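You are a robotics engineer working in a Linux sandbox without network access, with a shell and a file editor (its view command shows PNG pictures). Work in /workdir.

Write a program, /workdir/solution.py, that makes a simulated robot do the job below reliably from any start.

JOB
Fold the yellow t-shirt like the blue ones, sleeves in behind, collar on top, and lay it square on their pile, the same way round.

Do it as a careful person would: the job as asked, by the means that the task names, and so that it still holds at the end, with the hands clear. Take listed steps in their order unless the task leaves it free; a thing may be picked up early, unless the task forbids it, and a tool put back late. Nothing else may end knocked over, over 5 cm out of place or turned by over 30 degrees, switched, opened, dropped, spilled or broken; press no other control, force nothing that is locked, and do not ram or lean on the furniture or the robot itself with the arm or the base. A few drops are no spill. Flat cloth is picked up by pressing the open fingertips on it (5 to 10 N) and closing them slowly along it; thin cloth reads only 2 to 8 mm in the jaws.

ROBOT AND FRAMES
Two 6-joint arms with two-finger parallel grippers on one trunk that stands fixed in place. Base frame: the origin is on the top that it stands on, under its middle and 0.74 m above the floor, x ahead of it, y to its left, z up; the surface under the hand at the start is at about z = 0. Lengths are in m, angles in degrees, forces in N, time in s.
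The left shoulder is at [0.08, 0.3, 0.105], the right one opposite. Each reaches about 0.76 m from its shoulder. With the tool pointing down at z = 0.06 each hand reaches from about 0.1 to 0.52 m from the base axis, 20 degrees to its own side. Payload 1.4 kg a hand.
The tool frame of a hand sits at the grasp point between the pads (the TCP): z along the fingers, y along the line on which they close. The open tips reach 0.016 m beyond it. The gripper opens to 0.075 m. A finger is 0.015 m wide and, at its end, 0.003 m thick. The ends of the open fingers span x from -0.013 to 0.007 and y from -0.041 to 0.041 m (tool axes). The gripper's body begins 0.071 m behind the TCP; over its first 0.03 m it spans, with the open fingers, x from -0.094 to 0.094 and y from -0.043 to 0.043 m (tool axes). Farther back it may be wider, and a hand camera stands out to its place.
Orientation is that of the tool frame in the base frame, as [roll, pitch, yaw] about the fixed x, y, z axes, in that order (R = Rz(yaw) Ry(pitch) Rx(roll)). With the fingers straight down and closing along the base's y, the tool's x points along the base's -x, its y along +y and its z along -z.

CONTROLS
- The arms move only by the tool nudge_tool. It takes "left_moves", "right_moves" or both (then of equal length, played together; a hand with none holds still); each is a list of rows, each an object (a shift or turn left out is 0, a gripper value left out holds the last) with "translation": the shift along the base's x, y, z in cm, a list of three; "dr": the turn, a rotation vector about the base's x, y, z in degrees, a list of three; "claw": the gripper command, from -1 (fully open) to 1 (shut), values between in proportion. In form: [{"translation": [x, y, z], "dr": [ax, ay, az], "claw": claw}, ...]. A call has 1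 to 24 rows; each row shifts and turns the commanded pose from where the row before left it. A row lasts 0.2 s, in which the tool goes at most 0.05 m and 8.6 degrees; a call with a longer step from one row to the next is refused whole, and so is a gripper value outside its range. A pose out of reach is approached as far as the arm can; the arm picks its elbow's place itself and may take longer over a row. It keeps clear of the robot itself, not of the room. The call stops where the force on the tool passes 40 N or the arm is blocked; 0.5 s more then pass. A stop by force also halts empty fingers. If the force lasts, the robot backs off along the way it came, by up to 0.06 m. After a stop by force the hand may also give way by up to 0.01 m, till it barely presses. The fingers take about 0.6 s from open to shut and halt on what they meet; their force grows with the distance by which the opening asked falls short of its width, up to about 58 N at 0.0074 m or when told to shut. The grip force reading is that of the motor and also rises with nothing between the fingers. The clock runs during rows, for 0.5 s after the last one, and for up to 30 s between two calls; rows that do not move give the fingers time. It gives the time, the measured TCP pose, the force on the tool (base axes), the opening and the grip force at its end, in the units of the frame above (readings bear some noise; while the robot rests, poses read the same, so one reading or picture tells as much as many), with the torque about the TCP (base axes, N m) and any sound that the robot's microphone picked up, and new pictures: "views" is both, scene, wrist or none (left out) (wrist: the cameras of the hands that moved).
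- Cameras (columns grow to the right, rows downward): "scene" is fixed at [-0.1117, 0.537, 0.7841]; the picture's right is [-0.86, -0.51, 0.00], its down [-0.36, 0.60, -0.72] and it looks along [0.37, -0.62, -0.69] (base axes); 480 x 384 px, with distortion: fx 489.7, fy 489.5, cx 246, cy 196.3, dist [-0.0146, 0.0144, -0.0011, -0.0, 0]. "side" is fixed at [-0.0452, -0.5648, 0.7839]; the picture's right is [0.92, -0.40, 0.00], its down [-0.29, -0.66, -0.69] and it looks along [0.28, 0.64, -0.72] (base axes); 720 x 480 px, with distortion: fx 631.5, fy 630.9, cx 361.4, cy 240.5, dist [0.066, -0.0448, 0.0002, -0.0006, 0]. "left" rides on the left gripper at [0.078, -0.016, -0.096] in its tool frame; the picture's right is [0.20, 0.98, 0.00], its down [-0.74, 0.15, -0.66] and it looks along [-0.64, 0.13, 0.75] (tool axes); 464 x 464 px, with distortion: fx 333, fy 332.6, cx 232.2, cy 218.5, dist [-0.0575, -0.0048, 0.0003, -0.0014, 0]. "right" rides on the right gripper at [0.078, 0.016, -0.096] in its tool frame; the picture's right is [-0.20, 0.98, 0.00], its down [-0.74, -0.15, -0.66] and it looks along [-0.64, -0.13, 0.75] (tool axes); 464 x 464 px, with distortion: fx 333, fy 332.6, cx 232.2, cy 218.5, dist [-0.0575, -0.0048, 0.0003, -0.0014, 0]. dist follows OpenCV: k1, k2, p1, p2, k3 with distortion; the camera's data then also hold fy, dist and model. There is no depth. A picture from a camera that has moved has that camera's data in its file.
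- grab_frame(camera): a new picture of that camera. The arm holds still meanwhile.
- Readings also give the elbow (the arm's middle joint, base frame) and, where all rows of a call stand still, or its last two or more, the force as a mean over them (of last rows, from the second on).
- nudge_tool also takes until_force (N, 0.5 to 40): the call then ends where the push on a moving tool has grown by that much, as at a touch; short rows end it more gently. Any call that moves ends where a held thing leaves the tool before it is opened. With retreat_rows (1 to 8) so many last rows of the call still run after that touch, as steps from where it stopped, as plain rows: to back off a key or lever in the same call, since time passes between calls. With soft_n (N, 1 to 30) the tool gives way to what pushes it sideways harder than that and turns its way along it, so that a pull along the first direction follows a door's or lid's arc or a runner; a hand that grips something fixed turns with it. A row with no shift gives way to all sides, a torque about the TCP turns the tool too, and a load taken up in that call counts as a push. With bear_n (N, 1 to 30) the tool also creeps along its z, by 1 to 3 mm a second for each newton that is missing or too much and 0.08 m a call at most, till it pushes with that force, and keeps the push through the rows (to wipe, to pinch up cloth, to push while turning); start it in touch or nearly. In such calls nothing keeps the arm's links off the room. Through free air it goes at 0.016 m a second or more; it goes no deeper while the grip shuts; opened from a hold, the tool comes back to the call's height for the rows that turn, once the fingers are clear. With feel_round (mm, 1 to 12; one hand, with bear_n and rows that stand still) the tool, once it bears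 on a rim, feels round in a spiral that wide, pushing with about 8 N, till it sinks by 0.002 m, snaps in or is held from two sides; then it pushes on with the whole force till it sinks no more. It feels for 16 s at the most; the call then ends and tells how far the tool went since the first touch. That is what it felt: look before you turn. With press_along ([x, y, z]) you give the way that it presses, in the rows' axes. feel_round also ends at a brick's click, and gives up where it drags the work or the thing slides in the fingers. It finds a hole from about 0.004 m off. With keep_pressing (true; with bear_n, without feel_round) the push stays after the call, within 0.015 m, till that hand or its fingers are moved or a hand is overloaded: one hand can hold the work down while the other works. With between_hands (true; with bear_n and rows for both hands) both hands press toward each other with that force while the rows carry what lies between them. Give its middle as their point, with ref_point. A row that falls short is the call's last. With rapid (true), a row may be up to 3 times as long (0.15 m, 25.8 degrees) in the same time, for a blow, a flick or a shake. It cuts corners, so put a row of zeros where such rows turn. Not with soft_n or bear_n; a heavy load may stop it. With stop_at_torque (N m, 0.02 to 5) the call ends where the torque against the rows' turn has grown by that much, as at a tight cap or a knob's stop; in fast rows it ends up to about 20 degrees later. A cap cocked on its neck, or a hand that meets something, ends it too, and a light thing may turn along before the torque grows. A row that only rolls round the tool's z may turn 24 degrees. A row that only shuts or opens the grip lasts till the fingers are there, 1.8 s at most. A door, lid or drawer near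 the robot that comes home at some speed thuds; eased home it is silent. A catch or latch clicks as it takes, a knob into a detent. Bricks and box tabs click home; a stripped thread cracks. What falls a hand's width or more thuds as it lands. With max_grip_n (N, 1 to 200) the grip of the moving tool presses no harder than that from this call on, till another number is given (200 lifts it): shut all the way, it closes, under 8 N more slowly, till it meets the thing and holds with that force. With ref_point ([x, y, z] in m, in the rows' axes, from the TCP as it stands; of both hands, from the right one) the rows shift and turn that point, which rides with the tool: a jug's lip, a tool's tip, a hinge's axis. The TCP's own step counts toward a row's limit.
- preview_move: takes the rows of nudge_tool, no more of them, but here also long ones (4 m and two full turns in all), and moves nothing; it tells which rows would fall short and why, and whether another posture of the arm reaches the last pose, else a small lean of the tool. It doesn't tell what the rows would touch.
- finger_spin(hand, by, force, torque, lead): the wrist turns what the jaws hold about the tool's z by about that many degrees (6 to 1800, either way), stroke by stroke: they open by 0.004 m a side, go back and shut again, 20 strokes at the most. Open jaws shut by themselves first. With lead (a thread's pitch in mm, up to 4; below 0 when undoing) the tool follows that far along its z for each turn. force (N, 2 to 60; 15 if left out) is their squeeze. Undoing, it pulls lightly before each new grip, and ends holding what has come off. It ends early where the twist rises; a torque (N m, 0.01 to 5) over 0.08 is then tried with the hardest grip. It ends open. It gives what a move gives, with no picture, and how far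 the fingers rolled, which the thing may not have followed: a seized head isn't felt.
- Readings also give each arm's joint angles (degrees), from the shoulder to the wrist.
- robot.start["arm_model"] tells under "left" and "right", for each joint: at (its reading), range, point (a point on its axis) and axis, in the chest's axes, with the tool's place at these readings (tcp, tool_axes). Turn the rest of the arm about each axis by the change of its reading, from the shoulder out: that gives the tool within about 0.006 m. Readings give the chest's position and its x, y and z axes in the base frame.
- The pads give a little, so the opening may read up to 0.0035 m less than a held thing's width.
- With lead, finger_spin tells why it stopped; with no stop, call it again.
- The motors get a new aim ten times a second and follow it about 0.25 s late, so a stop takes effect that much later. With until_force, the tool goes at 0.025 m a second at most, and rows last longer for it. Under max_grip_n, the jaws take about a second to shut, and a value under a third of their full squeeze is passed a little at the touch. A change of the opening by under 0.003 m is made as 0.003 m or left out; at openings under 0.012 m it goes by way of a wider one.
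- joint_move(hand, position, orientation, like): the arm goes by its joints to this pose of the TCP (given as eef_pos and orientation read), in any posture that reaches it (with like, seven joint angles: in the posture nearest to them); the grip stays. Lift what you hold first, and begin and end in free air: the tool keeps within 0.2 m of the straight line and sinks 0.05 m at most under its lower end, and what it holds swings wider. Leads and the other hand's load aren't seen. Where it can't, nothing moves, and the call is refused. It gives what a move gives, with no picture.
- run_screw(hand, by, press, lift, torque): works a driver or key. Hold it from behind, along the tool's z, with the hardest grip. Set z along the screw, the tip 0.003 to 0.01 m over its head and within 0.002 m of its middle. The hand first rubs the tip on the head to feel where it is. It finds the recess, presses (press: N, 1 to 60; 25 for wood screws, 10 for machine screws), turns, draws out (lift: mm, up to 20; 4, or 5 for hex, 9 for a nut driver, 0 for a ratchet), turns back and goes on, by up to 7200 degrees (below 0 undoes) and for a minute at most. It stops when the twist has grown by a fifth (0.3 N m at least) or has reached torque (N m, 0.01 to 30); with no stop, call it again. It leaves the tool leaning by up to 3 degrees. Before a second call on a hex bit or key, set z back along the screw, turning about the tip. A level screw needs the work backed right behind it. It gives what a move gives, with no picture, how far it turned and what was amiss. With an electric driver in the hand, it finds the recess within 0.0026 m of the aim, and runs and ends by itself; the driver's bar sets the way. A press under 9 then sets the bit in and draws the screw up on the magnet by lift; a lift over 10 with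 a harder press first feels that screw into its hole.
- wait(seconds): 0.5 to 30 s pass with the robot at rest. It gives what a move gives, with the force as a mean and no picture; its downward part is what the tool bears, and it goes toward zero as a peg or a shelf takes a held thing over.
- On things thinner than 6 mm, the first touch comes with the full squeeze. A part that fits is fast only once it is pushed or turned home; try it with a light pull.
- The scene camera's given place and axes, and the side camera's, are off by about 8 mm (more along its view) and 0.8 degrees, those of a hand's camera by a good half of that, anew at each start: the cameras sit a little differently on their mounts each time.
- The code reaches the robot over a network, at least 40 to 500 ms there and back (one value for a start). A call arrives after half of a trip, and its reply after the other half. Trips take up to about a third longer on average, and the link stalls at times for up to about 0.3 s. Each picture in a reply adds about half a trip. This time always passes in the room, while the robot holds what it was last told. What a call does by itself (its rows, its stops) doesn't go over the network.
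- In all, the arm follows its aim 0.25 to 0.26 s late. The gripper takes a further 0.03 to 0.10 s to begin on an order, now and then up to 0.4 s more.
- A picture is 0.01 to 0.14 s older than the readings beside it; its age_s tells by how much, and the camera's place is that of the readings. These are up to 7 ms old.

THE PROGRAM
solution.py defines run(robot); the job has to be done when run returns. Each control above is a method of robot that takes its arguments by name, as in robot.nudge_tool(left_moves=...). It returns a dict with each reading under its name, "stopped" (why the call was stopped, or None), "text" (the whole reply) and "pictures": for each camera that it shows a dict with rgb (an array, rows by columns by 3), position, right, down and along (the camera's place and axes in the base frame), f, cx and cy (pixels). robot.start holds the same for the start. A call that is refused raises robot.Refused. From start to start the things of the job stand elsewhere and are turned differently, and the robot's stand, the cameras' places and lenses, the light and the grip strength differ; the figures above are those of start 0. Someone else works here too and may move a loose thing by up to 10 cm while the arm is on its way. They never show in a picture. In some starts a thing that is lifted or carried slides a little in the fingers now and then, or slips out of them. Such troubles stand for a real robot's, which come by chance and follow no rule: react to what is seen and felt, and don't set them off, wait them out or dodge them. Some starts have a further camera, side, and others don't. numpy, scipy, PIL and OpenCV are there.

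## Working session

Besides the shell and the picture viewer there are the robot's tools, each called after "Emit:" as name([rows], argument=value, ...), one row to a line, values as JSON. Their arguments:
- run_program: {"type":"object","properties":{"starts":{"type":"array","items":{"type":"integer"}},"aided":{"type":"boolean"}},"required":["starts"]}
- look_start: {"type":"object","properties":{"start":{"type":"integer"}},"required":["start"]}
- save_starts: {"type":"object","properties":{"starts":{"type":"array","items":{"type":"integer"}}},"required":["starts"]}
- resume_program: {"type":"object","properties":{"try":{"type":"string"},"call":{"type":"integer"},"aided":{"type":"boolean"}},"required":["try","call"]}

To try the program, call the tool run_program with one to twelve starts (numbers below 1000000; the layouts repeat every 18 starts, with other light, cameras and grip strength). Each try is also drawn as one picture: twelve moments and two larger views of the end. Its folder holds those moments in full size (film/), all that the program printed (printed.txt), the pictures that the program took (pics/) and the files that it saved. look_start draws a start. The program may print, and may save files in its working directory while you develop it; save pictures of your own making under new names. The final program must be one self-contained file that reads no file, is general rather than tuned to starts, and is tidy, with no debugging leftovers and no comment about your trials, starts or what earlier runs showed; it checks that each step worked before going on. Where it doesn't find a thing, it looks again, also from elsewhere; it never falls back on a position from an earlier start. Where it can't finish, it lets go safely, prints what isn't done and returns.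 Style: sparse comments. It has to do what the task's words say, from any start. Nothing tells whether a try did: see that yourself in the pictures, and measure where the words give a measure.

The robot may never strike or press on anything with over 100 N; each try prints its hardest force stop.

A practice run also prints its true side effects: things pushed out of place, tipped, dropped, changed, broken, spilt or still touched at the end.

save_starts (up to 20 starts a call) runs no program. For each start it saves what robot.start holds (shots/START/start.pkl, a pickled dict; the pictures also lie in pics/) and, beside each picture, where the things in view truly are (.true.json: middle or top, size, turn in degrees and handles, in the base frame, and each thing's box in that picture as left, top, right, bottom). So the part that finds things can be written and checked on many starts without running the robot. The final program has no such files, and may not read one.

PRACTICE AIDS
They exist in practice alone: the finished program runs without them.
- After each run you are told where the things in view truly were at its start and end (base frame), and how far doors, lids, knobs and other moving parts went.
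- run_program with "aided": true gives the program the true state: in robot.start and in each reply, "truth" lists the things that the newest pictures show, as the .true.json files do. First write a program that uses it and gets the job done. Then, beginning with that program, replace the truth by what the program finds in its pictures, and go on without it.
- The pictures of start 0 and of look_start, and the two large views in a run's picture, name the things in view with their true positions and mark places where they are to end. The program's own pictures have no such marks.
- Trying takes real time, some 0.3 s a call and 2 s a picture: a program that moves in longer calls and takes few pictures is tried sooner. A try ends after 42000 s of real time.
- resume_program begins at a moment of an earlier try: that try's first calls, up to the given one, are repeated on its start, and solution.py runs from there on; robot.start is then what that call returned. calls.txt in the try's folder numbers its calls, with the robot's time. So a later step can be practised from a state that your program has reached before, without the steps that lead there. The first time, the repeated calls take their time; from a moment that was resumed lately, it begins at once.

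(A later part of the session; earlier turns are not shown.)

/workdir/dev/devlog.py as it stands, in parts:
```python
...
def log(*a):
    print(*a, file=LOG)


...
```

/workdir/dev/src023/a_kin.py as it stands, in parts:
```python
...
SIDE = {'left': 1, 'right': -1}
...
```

Emit:
run_program(starts=[288,290,293,296,299,302,307,309,313,316,319,322], aided=true)

```text
start 288: the program ran to its end; ended at 890 s after 177 calls; force stops 0; side effects: none; picture: runs/023_start288/film.png
truly, at the start (base frame, m): yellow t-shirt middle [0.173, -0.074, 0.028], its own corners (two of the hem, then the upper outer ends) [[0.151, -0.011, 0.002], [0.215, -0.03, 0.002], [0.258, -0.069, 0.001], [0.149, -0.095, 0.001]], the middle of its top edge [0.242, -0.097, 0.02], 23% lying open; folded blue t-shirt middle [0.388, 0.016, 0.03], turned -156.0 degrees; folded blue t-shirt middle [0.398, 0.014, 0.01], turned -159.0 degrees
truly, at the end (base frame, m): yellow t-shirt middle [0.275, 0.02, 0.02], its own corners (two of the hem, then the upper outer ends) [[0.415, -0.071, 0.043], [0.481, 0.126, 0.014], [0.226, 0.051, 0.006], [0.156, -0.149, 0.01]], the middle of its top edge [0.119, 0.078, 0.002], 74% lying open; folded blue t-shirt middle [0.385, 0.012, 0.03], turned -167.0 degrees; folded blue t-shirt middle [0.397, 0.017, 0.01], turned -159.0 degrees
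time

start 290: the program ran to its end; ended at 734 s after 124 calls; force stops 0; side effects: none; picture: runs/023_start290/film.png
truly, at the start (base frame, m): yellow t-shirt middle [0.267, -0.117, 0.028], its own corners (two of the hem, then the upper outer ends) [[0.219, -0.07, 0.002], [0.285, -0.06, 0.002], [0.341, -0.076, 0.001], [0.253, -0.146, 0.001]], the middle of its top edge [0.339, -0.109, 0.02], 23% lying open; folded blue t-shirt middle [0.451, 0.012, 0.03], turned 173.0 degrees; folded blue t-shirt middle [0.456, 0.007, 0.01], turned 171.0 degrees
truly, at the end (base frame, m): yellow t-shirt middle [0.306, -0.072, 0.016], its own corners (two of the hem, then the upper outer ends) [[0.456, -0.153, 0.002], [0.322, -0.257, 0.022], [0.086, -0.084, 0.015], [0.44, 0.059, 0.046]], the middle of its top edge [0.25, 0.085, 0.003], 76% lying open; folded blue t-shirt middle [0.452, 0.012, 0.03], turned 173.0 degrees; folded blue t-shirt middle [0.456, 0.007, 0.01], turned 171.0 degrees
time

start 293: the program ran to its end; ended at 898 s after 153 calls; force stops 0; side effects: none; picture: runs/023_start293/film.png
truly, at the start (base frame, m): yellow t-shirt middle [0.206, -0.076, 0.028], its own corners (two of the hem, then the upper outer ends) [[0.243, -0.02, 0.002], [0.265, -0.083, 0.002], [0.26, -0.14, 0.001], [0.174, -0.068, 0.001]], the middle of its top edge [0.227, -0.145, 0.02], 23% lying open; folded blue t-shirt middle [0.46, -0.148, 0.03], turned 143.0 degrees; folded blue t-shirt middle [0.463, -0.158, 0.01], turned 140.0 degrees
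truly, at the end (base frame, m): yellow t-shirt middle [0.33, 0.203, 0.006], its own corners (two of the hem, then the upper outer ends) [[0.351, -0.023, 0.012], [0.212, 0.05, 0.027], [0.371, 0.303, 0.027], [0.535, 0.224, 0.005]], the middle of its top edge [0.359, 0.385, 0.002], 70% lying open
neat at 9
time

start 296: the program ran to its end; ended at 986 s after 161 calls; force stops 0; side effects: none; picture: runs/023_start296/film.png
truly, at the start (base frame, m): yellow t-shirt middle [0.214, -0.042, 0.028], its own corners (two of the hem, then the upper outer ends) [[0.181, 0.017, 0.002], [0.247, 0.008, 0.002], [0.296, -0.023, 0.001], [0.193, -0.066, 0.001]], the middle of its top edge [0.285, -0.054, 0.02], 23% lying open; folded blue t-shirt middle [0.494, 0.023, 0.03], turned 162.0 degrees; folded blue t-shirt middle [0.496, 0.019, 0.01], turned 159.0 degrees
truly, at the end (base frame, m): yellow t-shirt middle [0.228, -0.046, 0.009], its own corners (two of the hem, then the upper outer ends) [[0.126, -0.208, 0.019], [0.095, -0.183, 0.015], [0.331, -0.026, 0.025], [0.235, 0.038, 0.012]], the middle of its top edge [0.338, 0.089, 0.002], 44% lying open; folded blue t-shirt middle [0.5, 0.014, 0.03], turned 159.0 degrees; folded blue t-shirt middle [0.498, 0.019, 0.01], turned 158.0 degrees
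neat at 9
time

start 299: the program ran to its end; ended at 896 s after 154 calls; force stops 0; side effects: none; picture: runs/023_start299/film.png
truly, at the start (base frame, m): yellow t-shirt middle [0.131, -0.071, 0.028], its own corners (two of the hem, then the upper outer ends) [[0.112, -0.007, 0.002], [0.175, -0.03, 0.002], [0.215, -0.071, 0.001], [0.105, -0.09, 0.001]], the middle of its top edge [0.198, -0.098, 0.02], 23% lying open; folded blue t-shirt middle [0.433, -0.113, 0.03], turned -178.0 degrees; folded blue t-shirt middle [0.438, -0.119, 0.01], turned 179.0 degrees
truly, at the end (base frame, m): yellow t-shirt middle [0.292, 0.055, 0.007], its own corners (two of the hem, then the upper outer ends) [[0.337, 0.249, 0.005], [0.498, 0.083, 0.002], [0.362, -0.175, 0.03], [0.097, 0.154, 0.001]], the middle of its top edge [0.17, -0.062, 0.002], 88% lying open; folded blue t-shirt middle [0.462, -0.132, 0.03], turned -171.0 degrees; folded blue t-shirt middle [0.439, -0.119, 0.01], turned 179.0 degrees
time

start 302: the program ran to its end; ended at 1129 s after 208 calls; force stops 0; side effects: none; picture: runs/023_start302/film.png
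truly, at the start (base frame, m): yellow t-shirt middle [0.322, 0.182, 0.028], its own corners (two of the hem, then the upper outer ends) [[0.276, 0.134, 0.002], [0.265, 0.2, 0.002], [0.28, 0.255, 0.001], [0.352, 0.169, 0.001]], the middle of its top edge [0.313, 0.254, 0.02], 23% lying open; green napkin middle [0.491, -0.176, 0.019], its own corners [[0.504, -0.172, 0.001], [0.531, -0.29, 0.026], [0.556, -0.22, 0.032], [0.392, -0.092, 0.001]], 24% lying open; napkin holder middle [0.32, -0.45, 0.009], turned -90.0 degrees; folded blue t-shirt middle [0.243, 0.407, 0.03], turned -80.0 degrees; folded blue t-shirt middle [0.248, 0.416, 0.01], turned -83.0 degrees
truly, at the end (base frame, m): yellow t-shirt middle [0.243, 0.406, 0.057], its own corners (two of the hem, then the upper outer ends) [[0.298, 0.447, 0.05], [0.309, 0.337, 0.047], [0.28, 0.46, 0.063], [0.209, 0.441, 0.055]], the middle of its top edge [0.338, 0.428, 0.042], 27% lying open; folded blue t-shirt middle [0.246, 0.405, 0.03], turned -79.0 degrees; folded blue t-shirt middle [0.25, 0.414, 0.01], turned -82.0 degrees
neat at 27
done

start 307: the program ran to its end; ended at 840 s after 139 calls; force stops 0; side effects: none; picture: runs/023_start307/film.png
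truly, at the start (base frame, m): yellow t-shirt middle [0.259, -0.016, 0.028], its own corners (two of the hem, then the upper outer ends) [[0.233, 0.046, 0.002], [0.298, 0.03, 0.002], [0.343, -0.005, 0.001], [0.236, -0.038, 0.001]], the middle of its top edge [0.329, -0.035, 0.02], 23% lying open; folded blue t-shirt middle [0.554, -0.04, 0.03], turned -180.0 degrees; folded blue t-shirt middle [0.559, -0.046, 0.01], turned 177.0 degrees
truly, at the end (base frame, m): yellow t-shirt middle [0.311, 0.202, 0.009], its own corners (two of the hem, then the upper outer ends) [[0.15, 0.075, 0.007], [0.383, 0.037, 0.002], [0.531, 0.199, 0.001], [0.181, 0.373, 0.009]], the middle of its top edge [0.367, 0.263, 0.002], 73% lying open
time

start 309: the program ran to its end; ended at 868 s after 161 calls; force stops 0; side effects: attic tee is still touched; picture: runs/023_start309/film.png
truly, at the start (base frame, m): yellow t-shirt middle [0.187, -0.018, 0.028], its own corners (two of the hem, then the upper outer ends) [[0.179, 0.048, 0.002], [0.237, 0.015, 0.002], [0.27, -0.032, 0.001], [0.158, -0.033, 0.001]], the middle of its top edge [0.249, -0.056, 0.02], 23% lying open; folded blue t-shirt middle [0.472, -0.034, 0.01], turned 125.0 degrees; folded blue t-shirt middle [0.473, -0.028, 0.03], turned 128.0 degrees
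truly, at the end (base frame, m): yellow t-shirt middle [0.207, -0.048, 0.007], its own corners (two of the hem, then the upper outer ends) [[0.017, 0.08, 0.002], [0.274, 0.169, 0.009], [0.411, -0.04, 0.056], [0.117, -0.134, 0.019]], the middle of its top edge [0.267, -0.19, 0.002], 85% lying open
neat at 11
time

start 313: the program ran to its end; ended at 838 s after 147 calls; force stops 0; side effects: none; picture: runs/023_start313/film.png
truly, at the start (base frame, m): yellow t-shirt middle [0.216, -0.072, 0.028], its own corners (two of the hem, then the upper outer ends) [[0.171, -0.022, 0.002], [0.238, -0.016, 0.002], [0.292, -0.035, 0.001], [0.201, -0.1, 0.001]], the middle of its top edge [0.288, -0.068, 0.02], 23% lying open; folded blue t-shirt middle [0.487, 0.101, 0.03], turned -148.0 degrees; folded blue t-shirt middle [0.493, 0.101, 0.01], turned -151.0 degrees
truly, at the end (base frame, m): yellow t-shirt middle [0.497, 0.108, 0.051], its own corners (two of the hem, then the upper outer ends) [[0.606, 0.104, 0.024], [0.47, 0.022, 0.048], [0.509, 0.105, 0.046], [0.598, 0.062, 0.033]], the middle of its top edge [0.534, 0.004, 0.035], 34% lying open; folded blue t-shirt middle [0.491, 0.105, 0.03], turned -146.0 degrees; folded blue t-shirt middle [0.493, 0.101, 0.01], turned -151.0 degrees
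neat at 18
done

start 316: the program ran to its end; ended at 615 s after 113 calls; force stops 0; side effects: none; picture: runs/023_start316/film.png
truly, at the start (base frame, m): yellow t-shirt middle [0.152, 0.023, 0.028], its own corners (two of the hem, then the upper outer ends) [[0.121, 0.083, 0.002], [0.187, 0.073, 0.002], [0.235, 0.041, 0.001], [0.131, -0.001, 0.001]], the middle of its top edge [0.224, 0.01, 0.02], 23% lying open; folded blue t-shirt middle [0.451, 0.195, 0.03], turned 157.0 degrees; folded blue t-shirt middle [0.453, 0.193, 0.01], turned 154.0 degrees
truly, at the end (base frame, m): yellow t-shirt middle [0.449, 0.198, 0.06], its own corners (two of the hem, then the upper outer ends) [[0.403, 0.221, 0.043], [0.374, 0.151, 0.052], [0.459, 0.188, 0.049], [0.465, 0.195, 0.079]], the middle of its top edge [0.41, 0.103, 0.04], 27% lying open; folded blue t-shirt middle [0.451, 0.195, 0.03], turned 157.0 degrees; folded blue t-shirt middle [0.453, 0.192, 0.01], turned 154.0 degrees
neat at 13
done

start 319: the program ran to its end; ended at 705 s after 123 calls; force stops 0; side effects: none; picture: runs/023_start319/film.png
truly, at the start (base frame, m): yellow t-shirt middle [0.279, -0.036, 0.028], its own corners (two of the hem, then the upper outer ends) [[0.221, -0.069, 0.002], [0.229, -0.003, 0.002], [0.259, 0.046, 0.001], [0.304, -0.057, 0.001]], the middle of its top edge [0.29, 0.036, 0.02], 23% lying open; folded blue t-shirt middle [0.319, 0.223, 0.03], turned -88.0 degrees; folded blue t-shirt middle [0.325, 0.228, 0.01], turned -91.0 degrees; green napkin middle [0.441, -0.426, 0.019], its own corners [[0.454, -0.422, 0.001], [0.481, -0.54, 0.026], [0.506, -0.47, 0.032], [0.342, -0.342, 0.001]], 24%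 lying open; napkin holder middle [0.27, -0.7, 0.009], turned -90.0 degrees
truly, at the end (base frame, m): yellow t-shirt middle [0.304, 0.229, 0.055], its own corners (two of the hem, then the upper outer ends) [[0.36, 0.229, 0.052], [0.39, 0.208, 0.047], [0.32, 0.288, 0.066], [0.343, 0.253, 0.063]], the middle of its top edge [0.403, 0.218, 0.042], 27% lying open; folded blue t-shirt middle [0.306, 0.239, 0.03], turned -87.0 degrees; folded blue t-shirt middle [0.322, 0.231, 0.01], turned -91.0 degrees
neat at 13
done

start 322: the program ran to its end; ended at 920 s after 168 calls; force stops 0; side effects: none; picture: runs/023_start322/film.png
truly, at the start (base frame, m): yellow t-shirt middle [0.208, 0.01, 0.028], its own corners (two of the hem, then the upper outer ends) [[0.187, 0.074, 0.002], [0.25, 0.053, 0.002], [0.293, 0.014, 0.001], [0.183, -0.01, 0.001]], the middle of its top edge [0.277, -0.014, 0.02], 23% lying open; folded blue t-shirt middle [0.482, 0.182, 0.03], turned -172.0 degrees; folded blue t-shirt middle [0.491, 0.177, 0.01], turned -175.0 degrees
truly, at the end (base frame, m): yellow t-shirt middle [0.363, -0.135, 0.003], its own corners (two of the hem, then the upper outer ends) [[0.127, -0.081, 0.012], [0.318, 0.048, 0.002], [0.593, -0.056, 0.007], [0.27, -0.346, 0.008]], the middle of its top edge [0.481, -0.264, 0.002], 96% lying open
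neat at 11
time
```

```bash
cd /workdir; cat > dev/ops.py <<'EOF'
import sys,re
run=sys.argv[1]
for s in sys.argv[2:]:
    L=open(f'/workdir/runs/{run}_start{s}/log.txt').read().split('NOTE ')[1:]; out=[]
    for b in L:
        o=[b.split()[0]+':']
        for l in b.split('\n'):
            w=l.replace('[',' ').replace(']',' ').split()
            if not w: continue
            if w[0]=='LIE': o.append('a%s r%s%s'%(w[2][2:],w[10][:3],{'-1':'','0':'?','1':'^'}[w[-1]]))
            elif w[0]=='BOX': o.append('B%s'%w[-1])
            elif w[0]=='PACKET': o.append('P%s/%s r%s%s'%(w[3][2:],w[4][2:],w[w.index('rough')+1],' mis'+w[w.index('mis')+1] if 'mis' in w else ''))
            elif w[0] in('SIDE','PULL','PAIR','TIPS','MIDDLE','TOW','HALF','CARRY','MISSED','LOST') and 'BY' not in w or l.startswith('FOLD SIDE'):
                t=w[0]+({'hem':'h','cuf':'s'}[l.split("('")[1][:3]] if w[0]=='PULL' else '')
                if o[-1]!=t: o.append(t)
            elif w[0]=='LAY' and float(w[2])>0: o[-1]+='2'
            elif w[0]=='BY' and 'CARRY' in ' '.join(o): o.append(w[1])
            elif w[0]=='FOLDING': o.append('fc%.0f/%.0f'%(float(w[2]),float(w[3])))
            elif w[0]=='UNTIDY': o.append('X' if 'practice' not in l else '')
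            elif l.startswith('ON PILE'): o.append('NEAT')
        n=sum(l.endswith('NO') for l in b.split('\n'))
        out.append(' '.join(o)+(' no%d'%n if n else ''))
    print('==',s,'L%d'%(int(s)%18),' |'.join(out))
EOF
python3 dev/ops.py 023 288 290 293 296 299 302 307 309 313 316 319 322
```

```text
== 288 L0 0: a027 r10.? |1: a047 r7.8? TIPS2 |2: a068 r6.8? SIDE PAIR2 |3: a045 r8.0? |4: a046 r7.9? TIPS |5: a053 r7.1? TIPS2 |6: a075 r4.8? SIDE |7: a100 r2.0^ SIDE |8: a105 r1.6^ SIDE |9: a087 r3.8 SIDE |10: a097 r2.5 SIDE |11: a100 r2.0 PULLh |12: a110 r0.9 fc172/139 PULLs PULLh PULLs PULLh SIDE |13: a108 r1.1 fc156/147 FOLD |14: FOLD |15: B1.38 X |16: a056 r6.8? PAIR |17: a036 r9.0? TIPS |18: a047 r7.9? TIPS2 |19: a074 r6.8? SIDE |20: a089 r3.3^ SIDE
== 290 L2 0: a028 r10.? MISSED |1: a028 r10.? |2: a057 r7.2? PAIR TIPS2 |3: a068 r5.7? SIDE |4: a062 r7.5? SIDE |5: a101 r1.9 PULLs PULLh SIDE PAIR2 |6: a108 r1.2 PULLs |7: a107 r1.2 PULLs |8: a112 r0.8 fc175/99 FOLD |9: FOLD X |10: a082 r4.0? SIDE |11: a099 r2.0^ SIDE |12: a089 r4.4? SIDE |13: a098 r3.4 SIDE |14: a097 r2.3 PULLs |15: a094 r2.6 PULLs
== 293 L5 0: a025 r10.? |1: a045 r8.1? TIPS2 no1 |2: a069 r5.4? SIDE |3: a093 r2.7^ SIDE |4: a110 r0.8 fc52/55 FOLD |5: FOLD |6: B0.77 TOW |7: B0.76 HALF |8: P161/179 r0.45 CARRY collar |9: P166/176 r0.67 mis0.68 NEAT  |10: a029 r9.8? |11: a030 r9.7? TIPS |12: a049 r7.7? TIPS2 |13: a072 r6.2^ SIDE PAIR2 MISSED |14: a067 r6.5^ SIDE PAIR2 |15: a095 r2.9? SIDE |16: a099 r2.1^ SIDE |17: a099 r2.0 SIDE |18: a112 r0.7 fc59/51 FOLD |19: FOLD
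== 296 L8 0: a027 r10.? |1: a045 r8.0? TIPS2 |2: a067 r5.6? SIDE |3: a112 r0.7 fc59/71 FOLD |4: FOLD |5: B0.47 TOW |6: B0.65 HALF no1 |7: P161/184 r0.73 CARRY collar MISSED |8: P161/178 r0.90 CARRY fold |9: P19/184 r0.77 mis0.88 NEAT  |10: a037 r8.9^ MIDDLE |11: a019 r11.? TIPS |12: a052 r7.4? TIPS2 |13: a058 r6.6? SIDE |14: a098 r2.2^ SIDE |15: a109 r1.0 PULLs |16: a110 r0.9 fc103/71 FOLD |17: FOLD |18: B1.13 TOW |19: B1.05 TOW |20: B1.09 X no11 |21: a052 r7.9?
== 299 L11 0: a027 r10.? |1: a041 r8.5? TIPS2 no1 |2: a069 r5.5? SIDE |3: a107 r1.5 PULLs SIDE |4: a111 r1.2 PULLs PULLh PULLs SIDE |5: a106 r1.5 PULLh |6: a112 r1.0 fc133/79 PULLs PULLh PULLs SIDE |7: a112 r0.7 fc102/79 PULLs PULLh SIDE |8: a108 r1.1 fc102/79 FOLD |9: FOLD |10: B1.71 X |11: a059 r6.5? PAIR |12: a054 r7.1^ TIPS2 |13: a056 r6.8? |14: a050 r7.5? TIPS |15: a043 r8.2? TIPS2 |16: a073 r6.4? SIDE |17: a097 r2.2 PULLs PULLh |18: a104 r1.5 PULLs PULLh PULLs SIDE |19: a105 r1.4 PULLs
== 302 L14 0: a027 r10.? |1: a047 r7.9? TIPS2 |2: a084 r4.2? SIDE |3: a112 r1.0 PULLs |4: a115 r0.7 fc88/70 FOLD no2 |5: FOLD MISSED |6: FOLD MISSED |7: FOLD MISSED |8: FOLD MISSED |9: FOLD X |10: a075 r6.1? SIDE PAIR2 |11: a051 r7.4? |12: a040 r8.6? TIPS2 |13: a071 r6.5? SIDE |14: a100 r2.0^ SIDE |15: a108 r1.6 PULLs |16: a113 r1.6 PULLs |17: a114 r1.3 PULLs |18: a112 r1.4 SIDE |19: a109 r1.3 PULLs |20: a115 r1.1 PULLs |21: a116 r0.8 fc111/70 FOLD no4 |22: FOLD |23: B1.07 TOW no2 |24: B1.10 HALF |25: P147/188 r1.04 CARRY fold MISSED |26: P147/185 r1.05 CARRY fold |27: P174/177 r0.74 mis0.37 NEAT
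== 307 L1 0: a024 r10.? |1: a059 r7.2? SIDE |2: a105 r2.1^ SIDE |3: a116 r0.5 fc77/48 FOLD |4: FOLD |5: B0.44 TOW no10 |6: B0.55 HALF no1 |7: P155/168 r0.86 CARRY collar |8: P166/173 r0.80 mis1.44 X |9: a028 r10.? |10: a047 r7.8^ TIPS |11: a069 r6.8^ SIDE |12: a081 r4.1 SIDE |13: a096 r3.2 SIDE |14: a095 r2.9 SIDE |15: a099 r3.3 PAIR2 |16: a072 r6.7? SIDE |17: a085 r4.8?
== 309 L3 0: a025 r10.? |1: a050 r7.9? TIPS2 |2: a060 r6.3? SIDE |3: a097 r2.3 PULLs |4: a105 r1.4 PULLs |5: a109 r1.1 PULLs MISSED |6: a109 r0.9 fc64/67 FOLD |7: FOLD |8: B0.93 TOW |9: B1.02 HALF |10: P153/182 r0.79 CARRY collar |11: P15/184 r0.92 mis0.69 NEAT  |12: a027 r10.? MIDDLE |13: a043 r8.3? TIPS |14: a052 r7.3^ TIPS2 |15: a052 r7.2? |16: a048 r7.7? TIPS2 |17: a049 r7.7^ |18: a067 r6.8^ PAIR2 |19: a100 r1.9 PULLs |20: a101 r1.8 PULLs
== 313 L7 0: a027 r10.? |1: a048 r7.7? TIPS2 |2: a061 r6.4? SIDE |3: a095 r3.0 SIDE |4: a094 r3.3 SIDE |5: a098 r3.2 PAIR2 |6: a082 r4.0^ SIDE |7: a096 r2.9 SIDE |8: a098 r2.3 |9: a052 r7.3? TIPS2 |10: a077 r4.5? SIDE |11: a089 r4.2? SIDE |12: a112 r1.1 fc134/80 FOLD |13: FOLD |14: B0.76 TOW |15: B0.65 TOW no2 |16: B0.81 HALF |17: P174/186 r0.59 CARRY fold |18: P19/189 r0.91 mis0.92 NEAT
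== 316 L10 0: a027 r10.? |1: a044 r8.1? TIPS2 |2: a062 r6.8? SIDE |3: a094 r3.2 SIDE |4: a093 r2.7^ SIDE |5: a102 r2.1^ SIDE |6: a099 r2.1 PULLs |7: a103 r1.6 PULLs |8: a111 r0.7 fc63/57 FOLD |9: FOLD |10: B0.51 TOW |11: B0.59 HALF |12: P165/171 r0.77 CARRY collar |13: P172/191 r0.80 mis0.98 NEAT
== 319 L13 0: a029 r9.9? MISSED |1: a030 r9.8? |2: a045 r8.0? TIPS2 |3: a071 r6.8? SIDE |4: a098 r2.4^ SIDE PAIR2 no10 |5: a066 r5.8? SIDE |6: a112 r0.7^ SIDE no1 |7: a107 r1.1 PULLs |8: a114 r0.6 fc82/59 FOLD |9: FOLD |10: B1.03 HALF |11: P155/176 r0.69 CARRY collar MISSED |12: P158/176 r0.91 CARRY fold |13: P169/18 r0.69 mis0.36 NEAT
== 322 L16 0: a025 r10.? |1: a047 r7.9? TIPS2 |2: a066 r6.1? SIDE |3: a111 r1.3 PULLh |4: a114 r0.6 fc149/62 PULLs |5: a115 r0.6 fc68/62 FOLD |6: FOLD |7: B1.03 TOW no1 |8: B1.20 HALF no2 |9: P146/182 r1.08 CARRY collar collar MISSED no1 |10: P146/177 r1.09 CARRY fold |11: P165/184 r0.49 mis0.54 NEAT  |12: a031 r9.7? |13: a038 r8.9? TIPS |14: a047 r7.9? TIPS2 |15: a079 r6.5? SIDE no1 |16: a098 r3.1 SIDE |17: a097 r2.7 SIDE |18: a100 r2.7 PULLs |19: a102 r2.0 PULLh |20: a090 r3.1? SIDE |21: a114 r1.3 PULLh
```

```bash
cd /workdir; export OMP_NUM_THREADS=1 OPENBLAS_NUM_THREADS=1; A=$(python3 - <<'EOF'
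import glob
for f in sorted(glob.glob('/workdir/runs/023_start*/log.txt')):
    ns=[b.split()[0] for b in open(f).read().split('NOTE ')[1:] if ' mis ' in b]
    if ns: print(f.split('start')[1][:3]+':'+','.join(ns),end=' ')
EOF
); echo $A; C=6 python3 dev/c46.py 023 300 $A
```

```text
293:9 296:9 302:27 307:8 309:11 313:18 316:13 319:13 322:11
```

View /workdir/v/a.png

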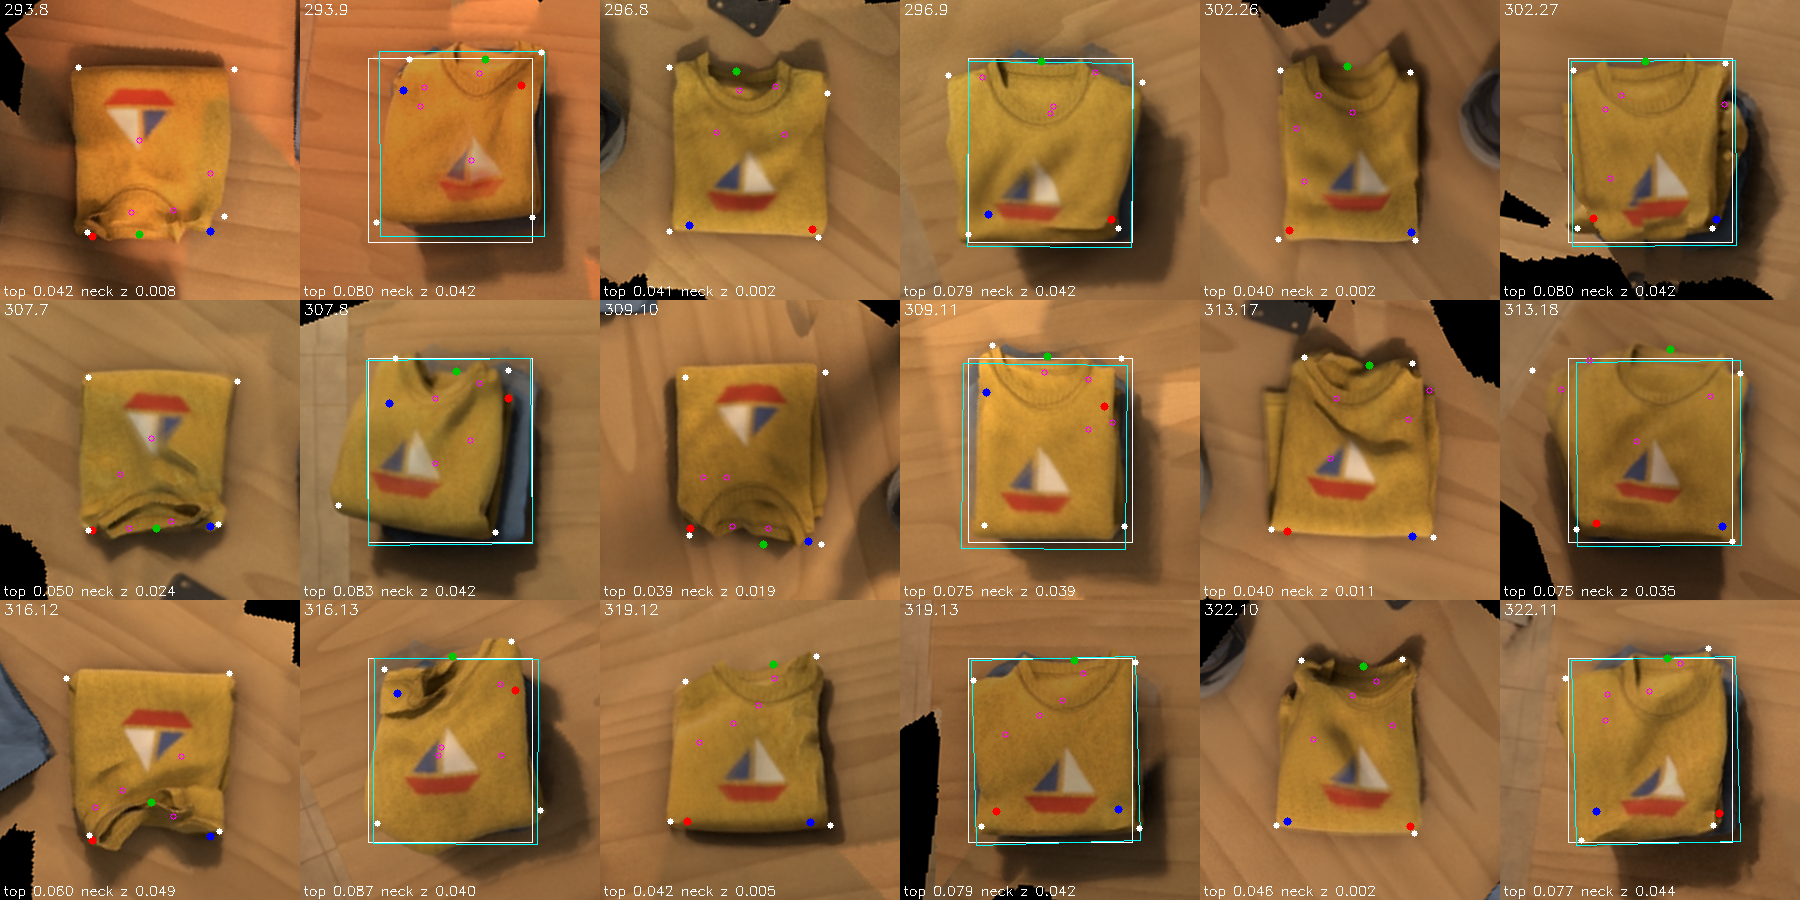

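```bash
cd /workdir; wc -l src/*.py
```

```text
  163 src/a_kin.py
  298 src/b_plan.py
  341 src/c_cam.py
  267 src/d_rig.py
  213 src/e_shirt.py
  135 src/f_room.py
  476 src/g_job.py
 1893 total
```

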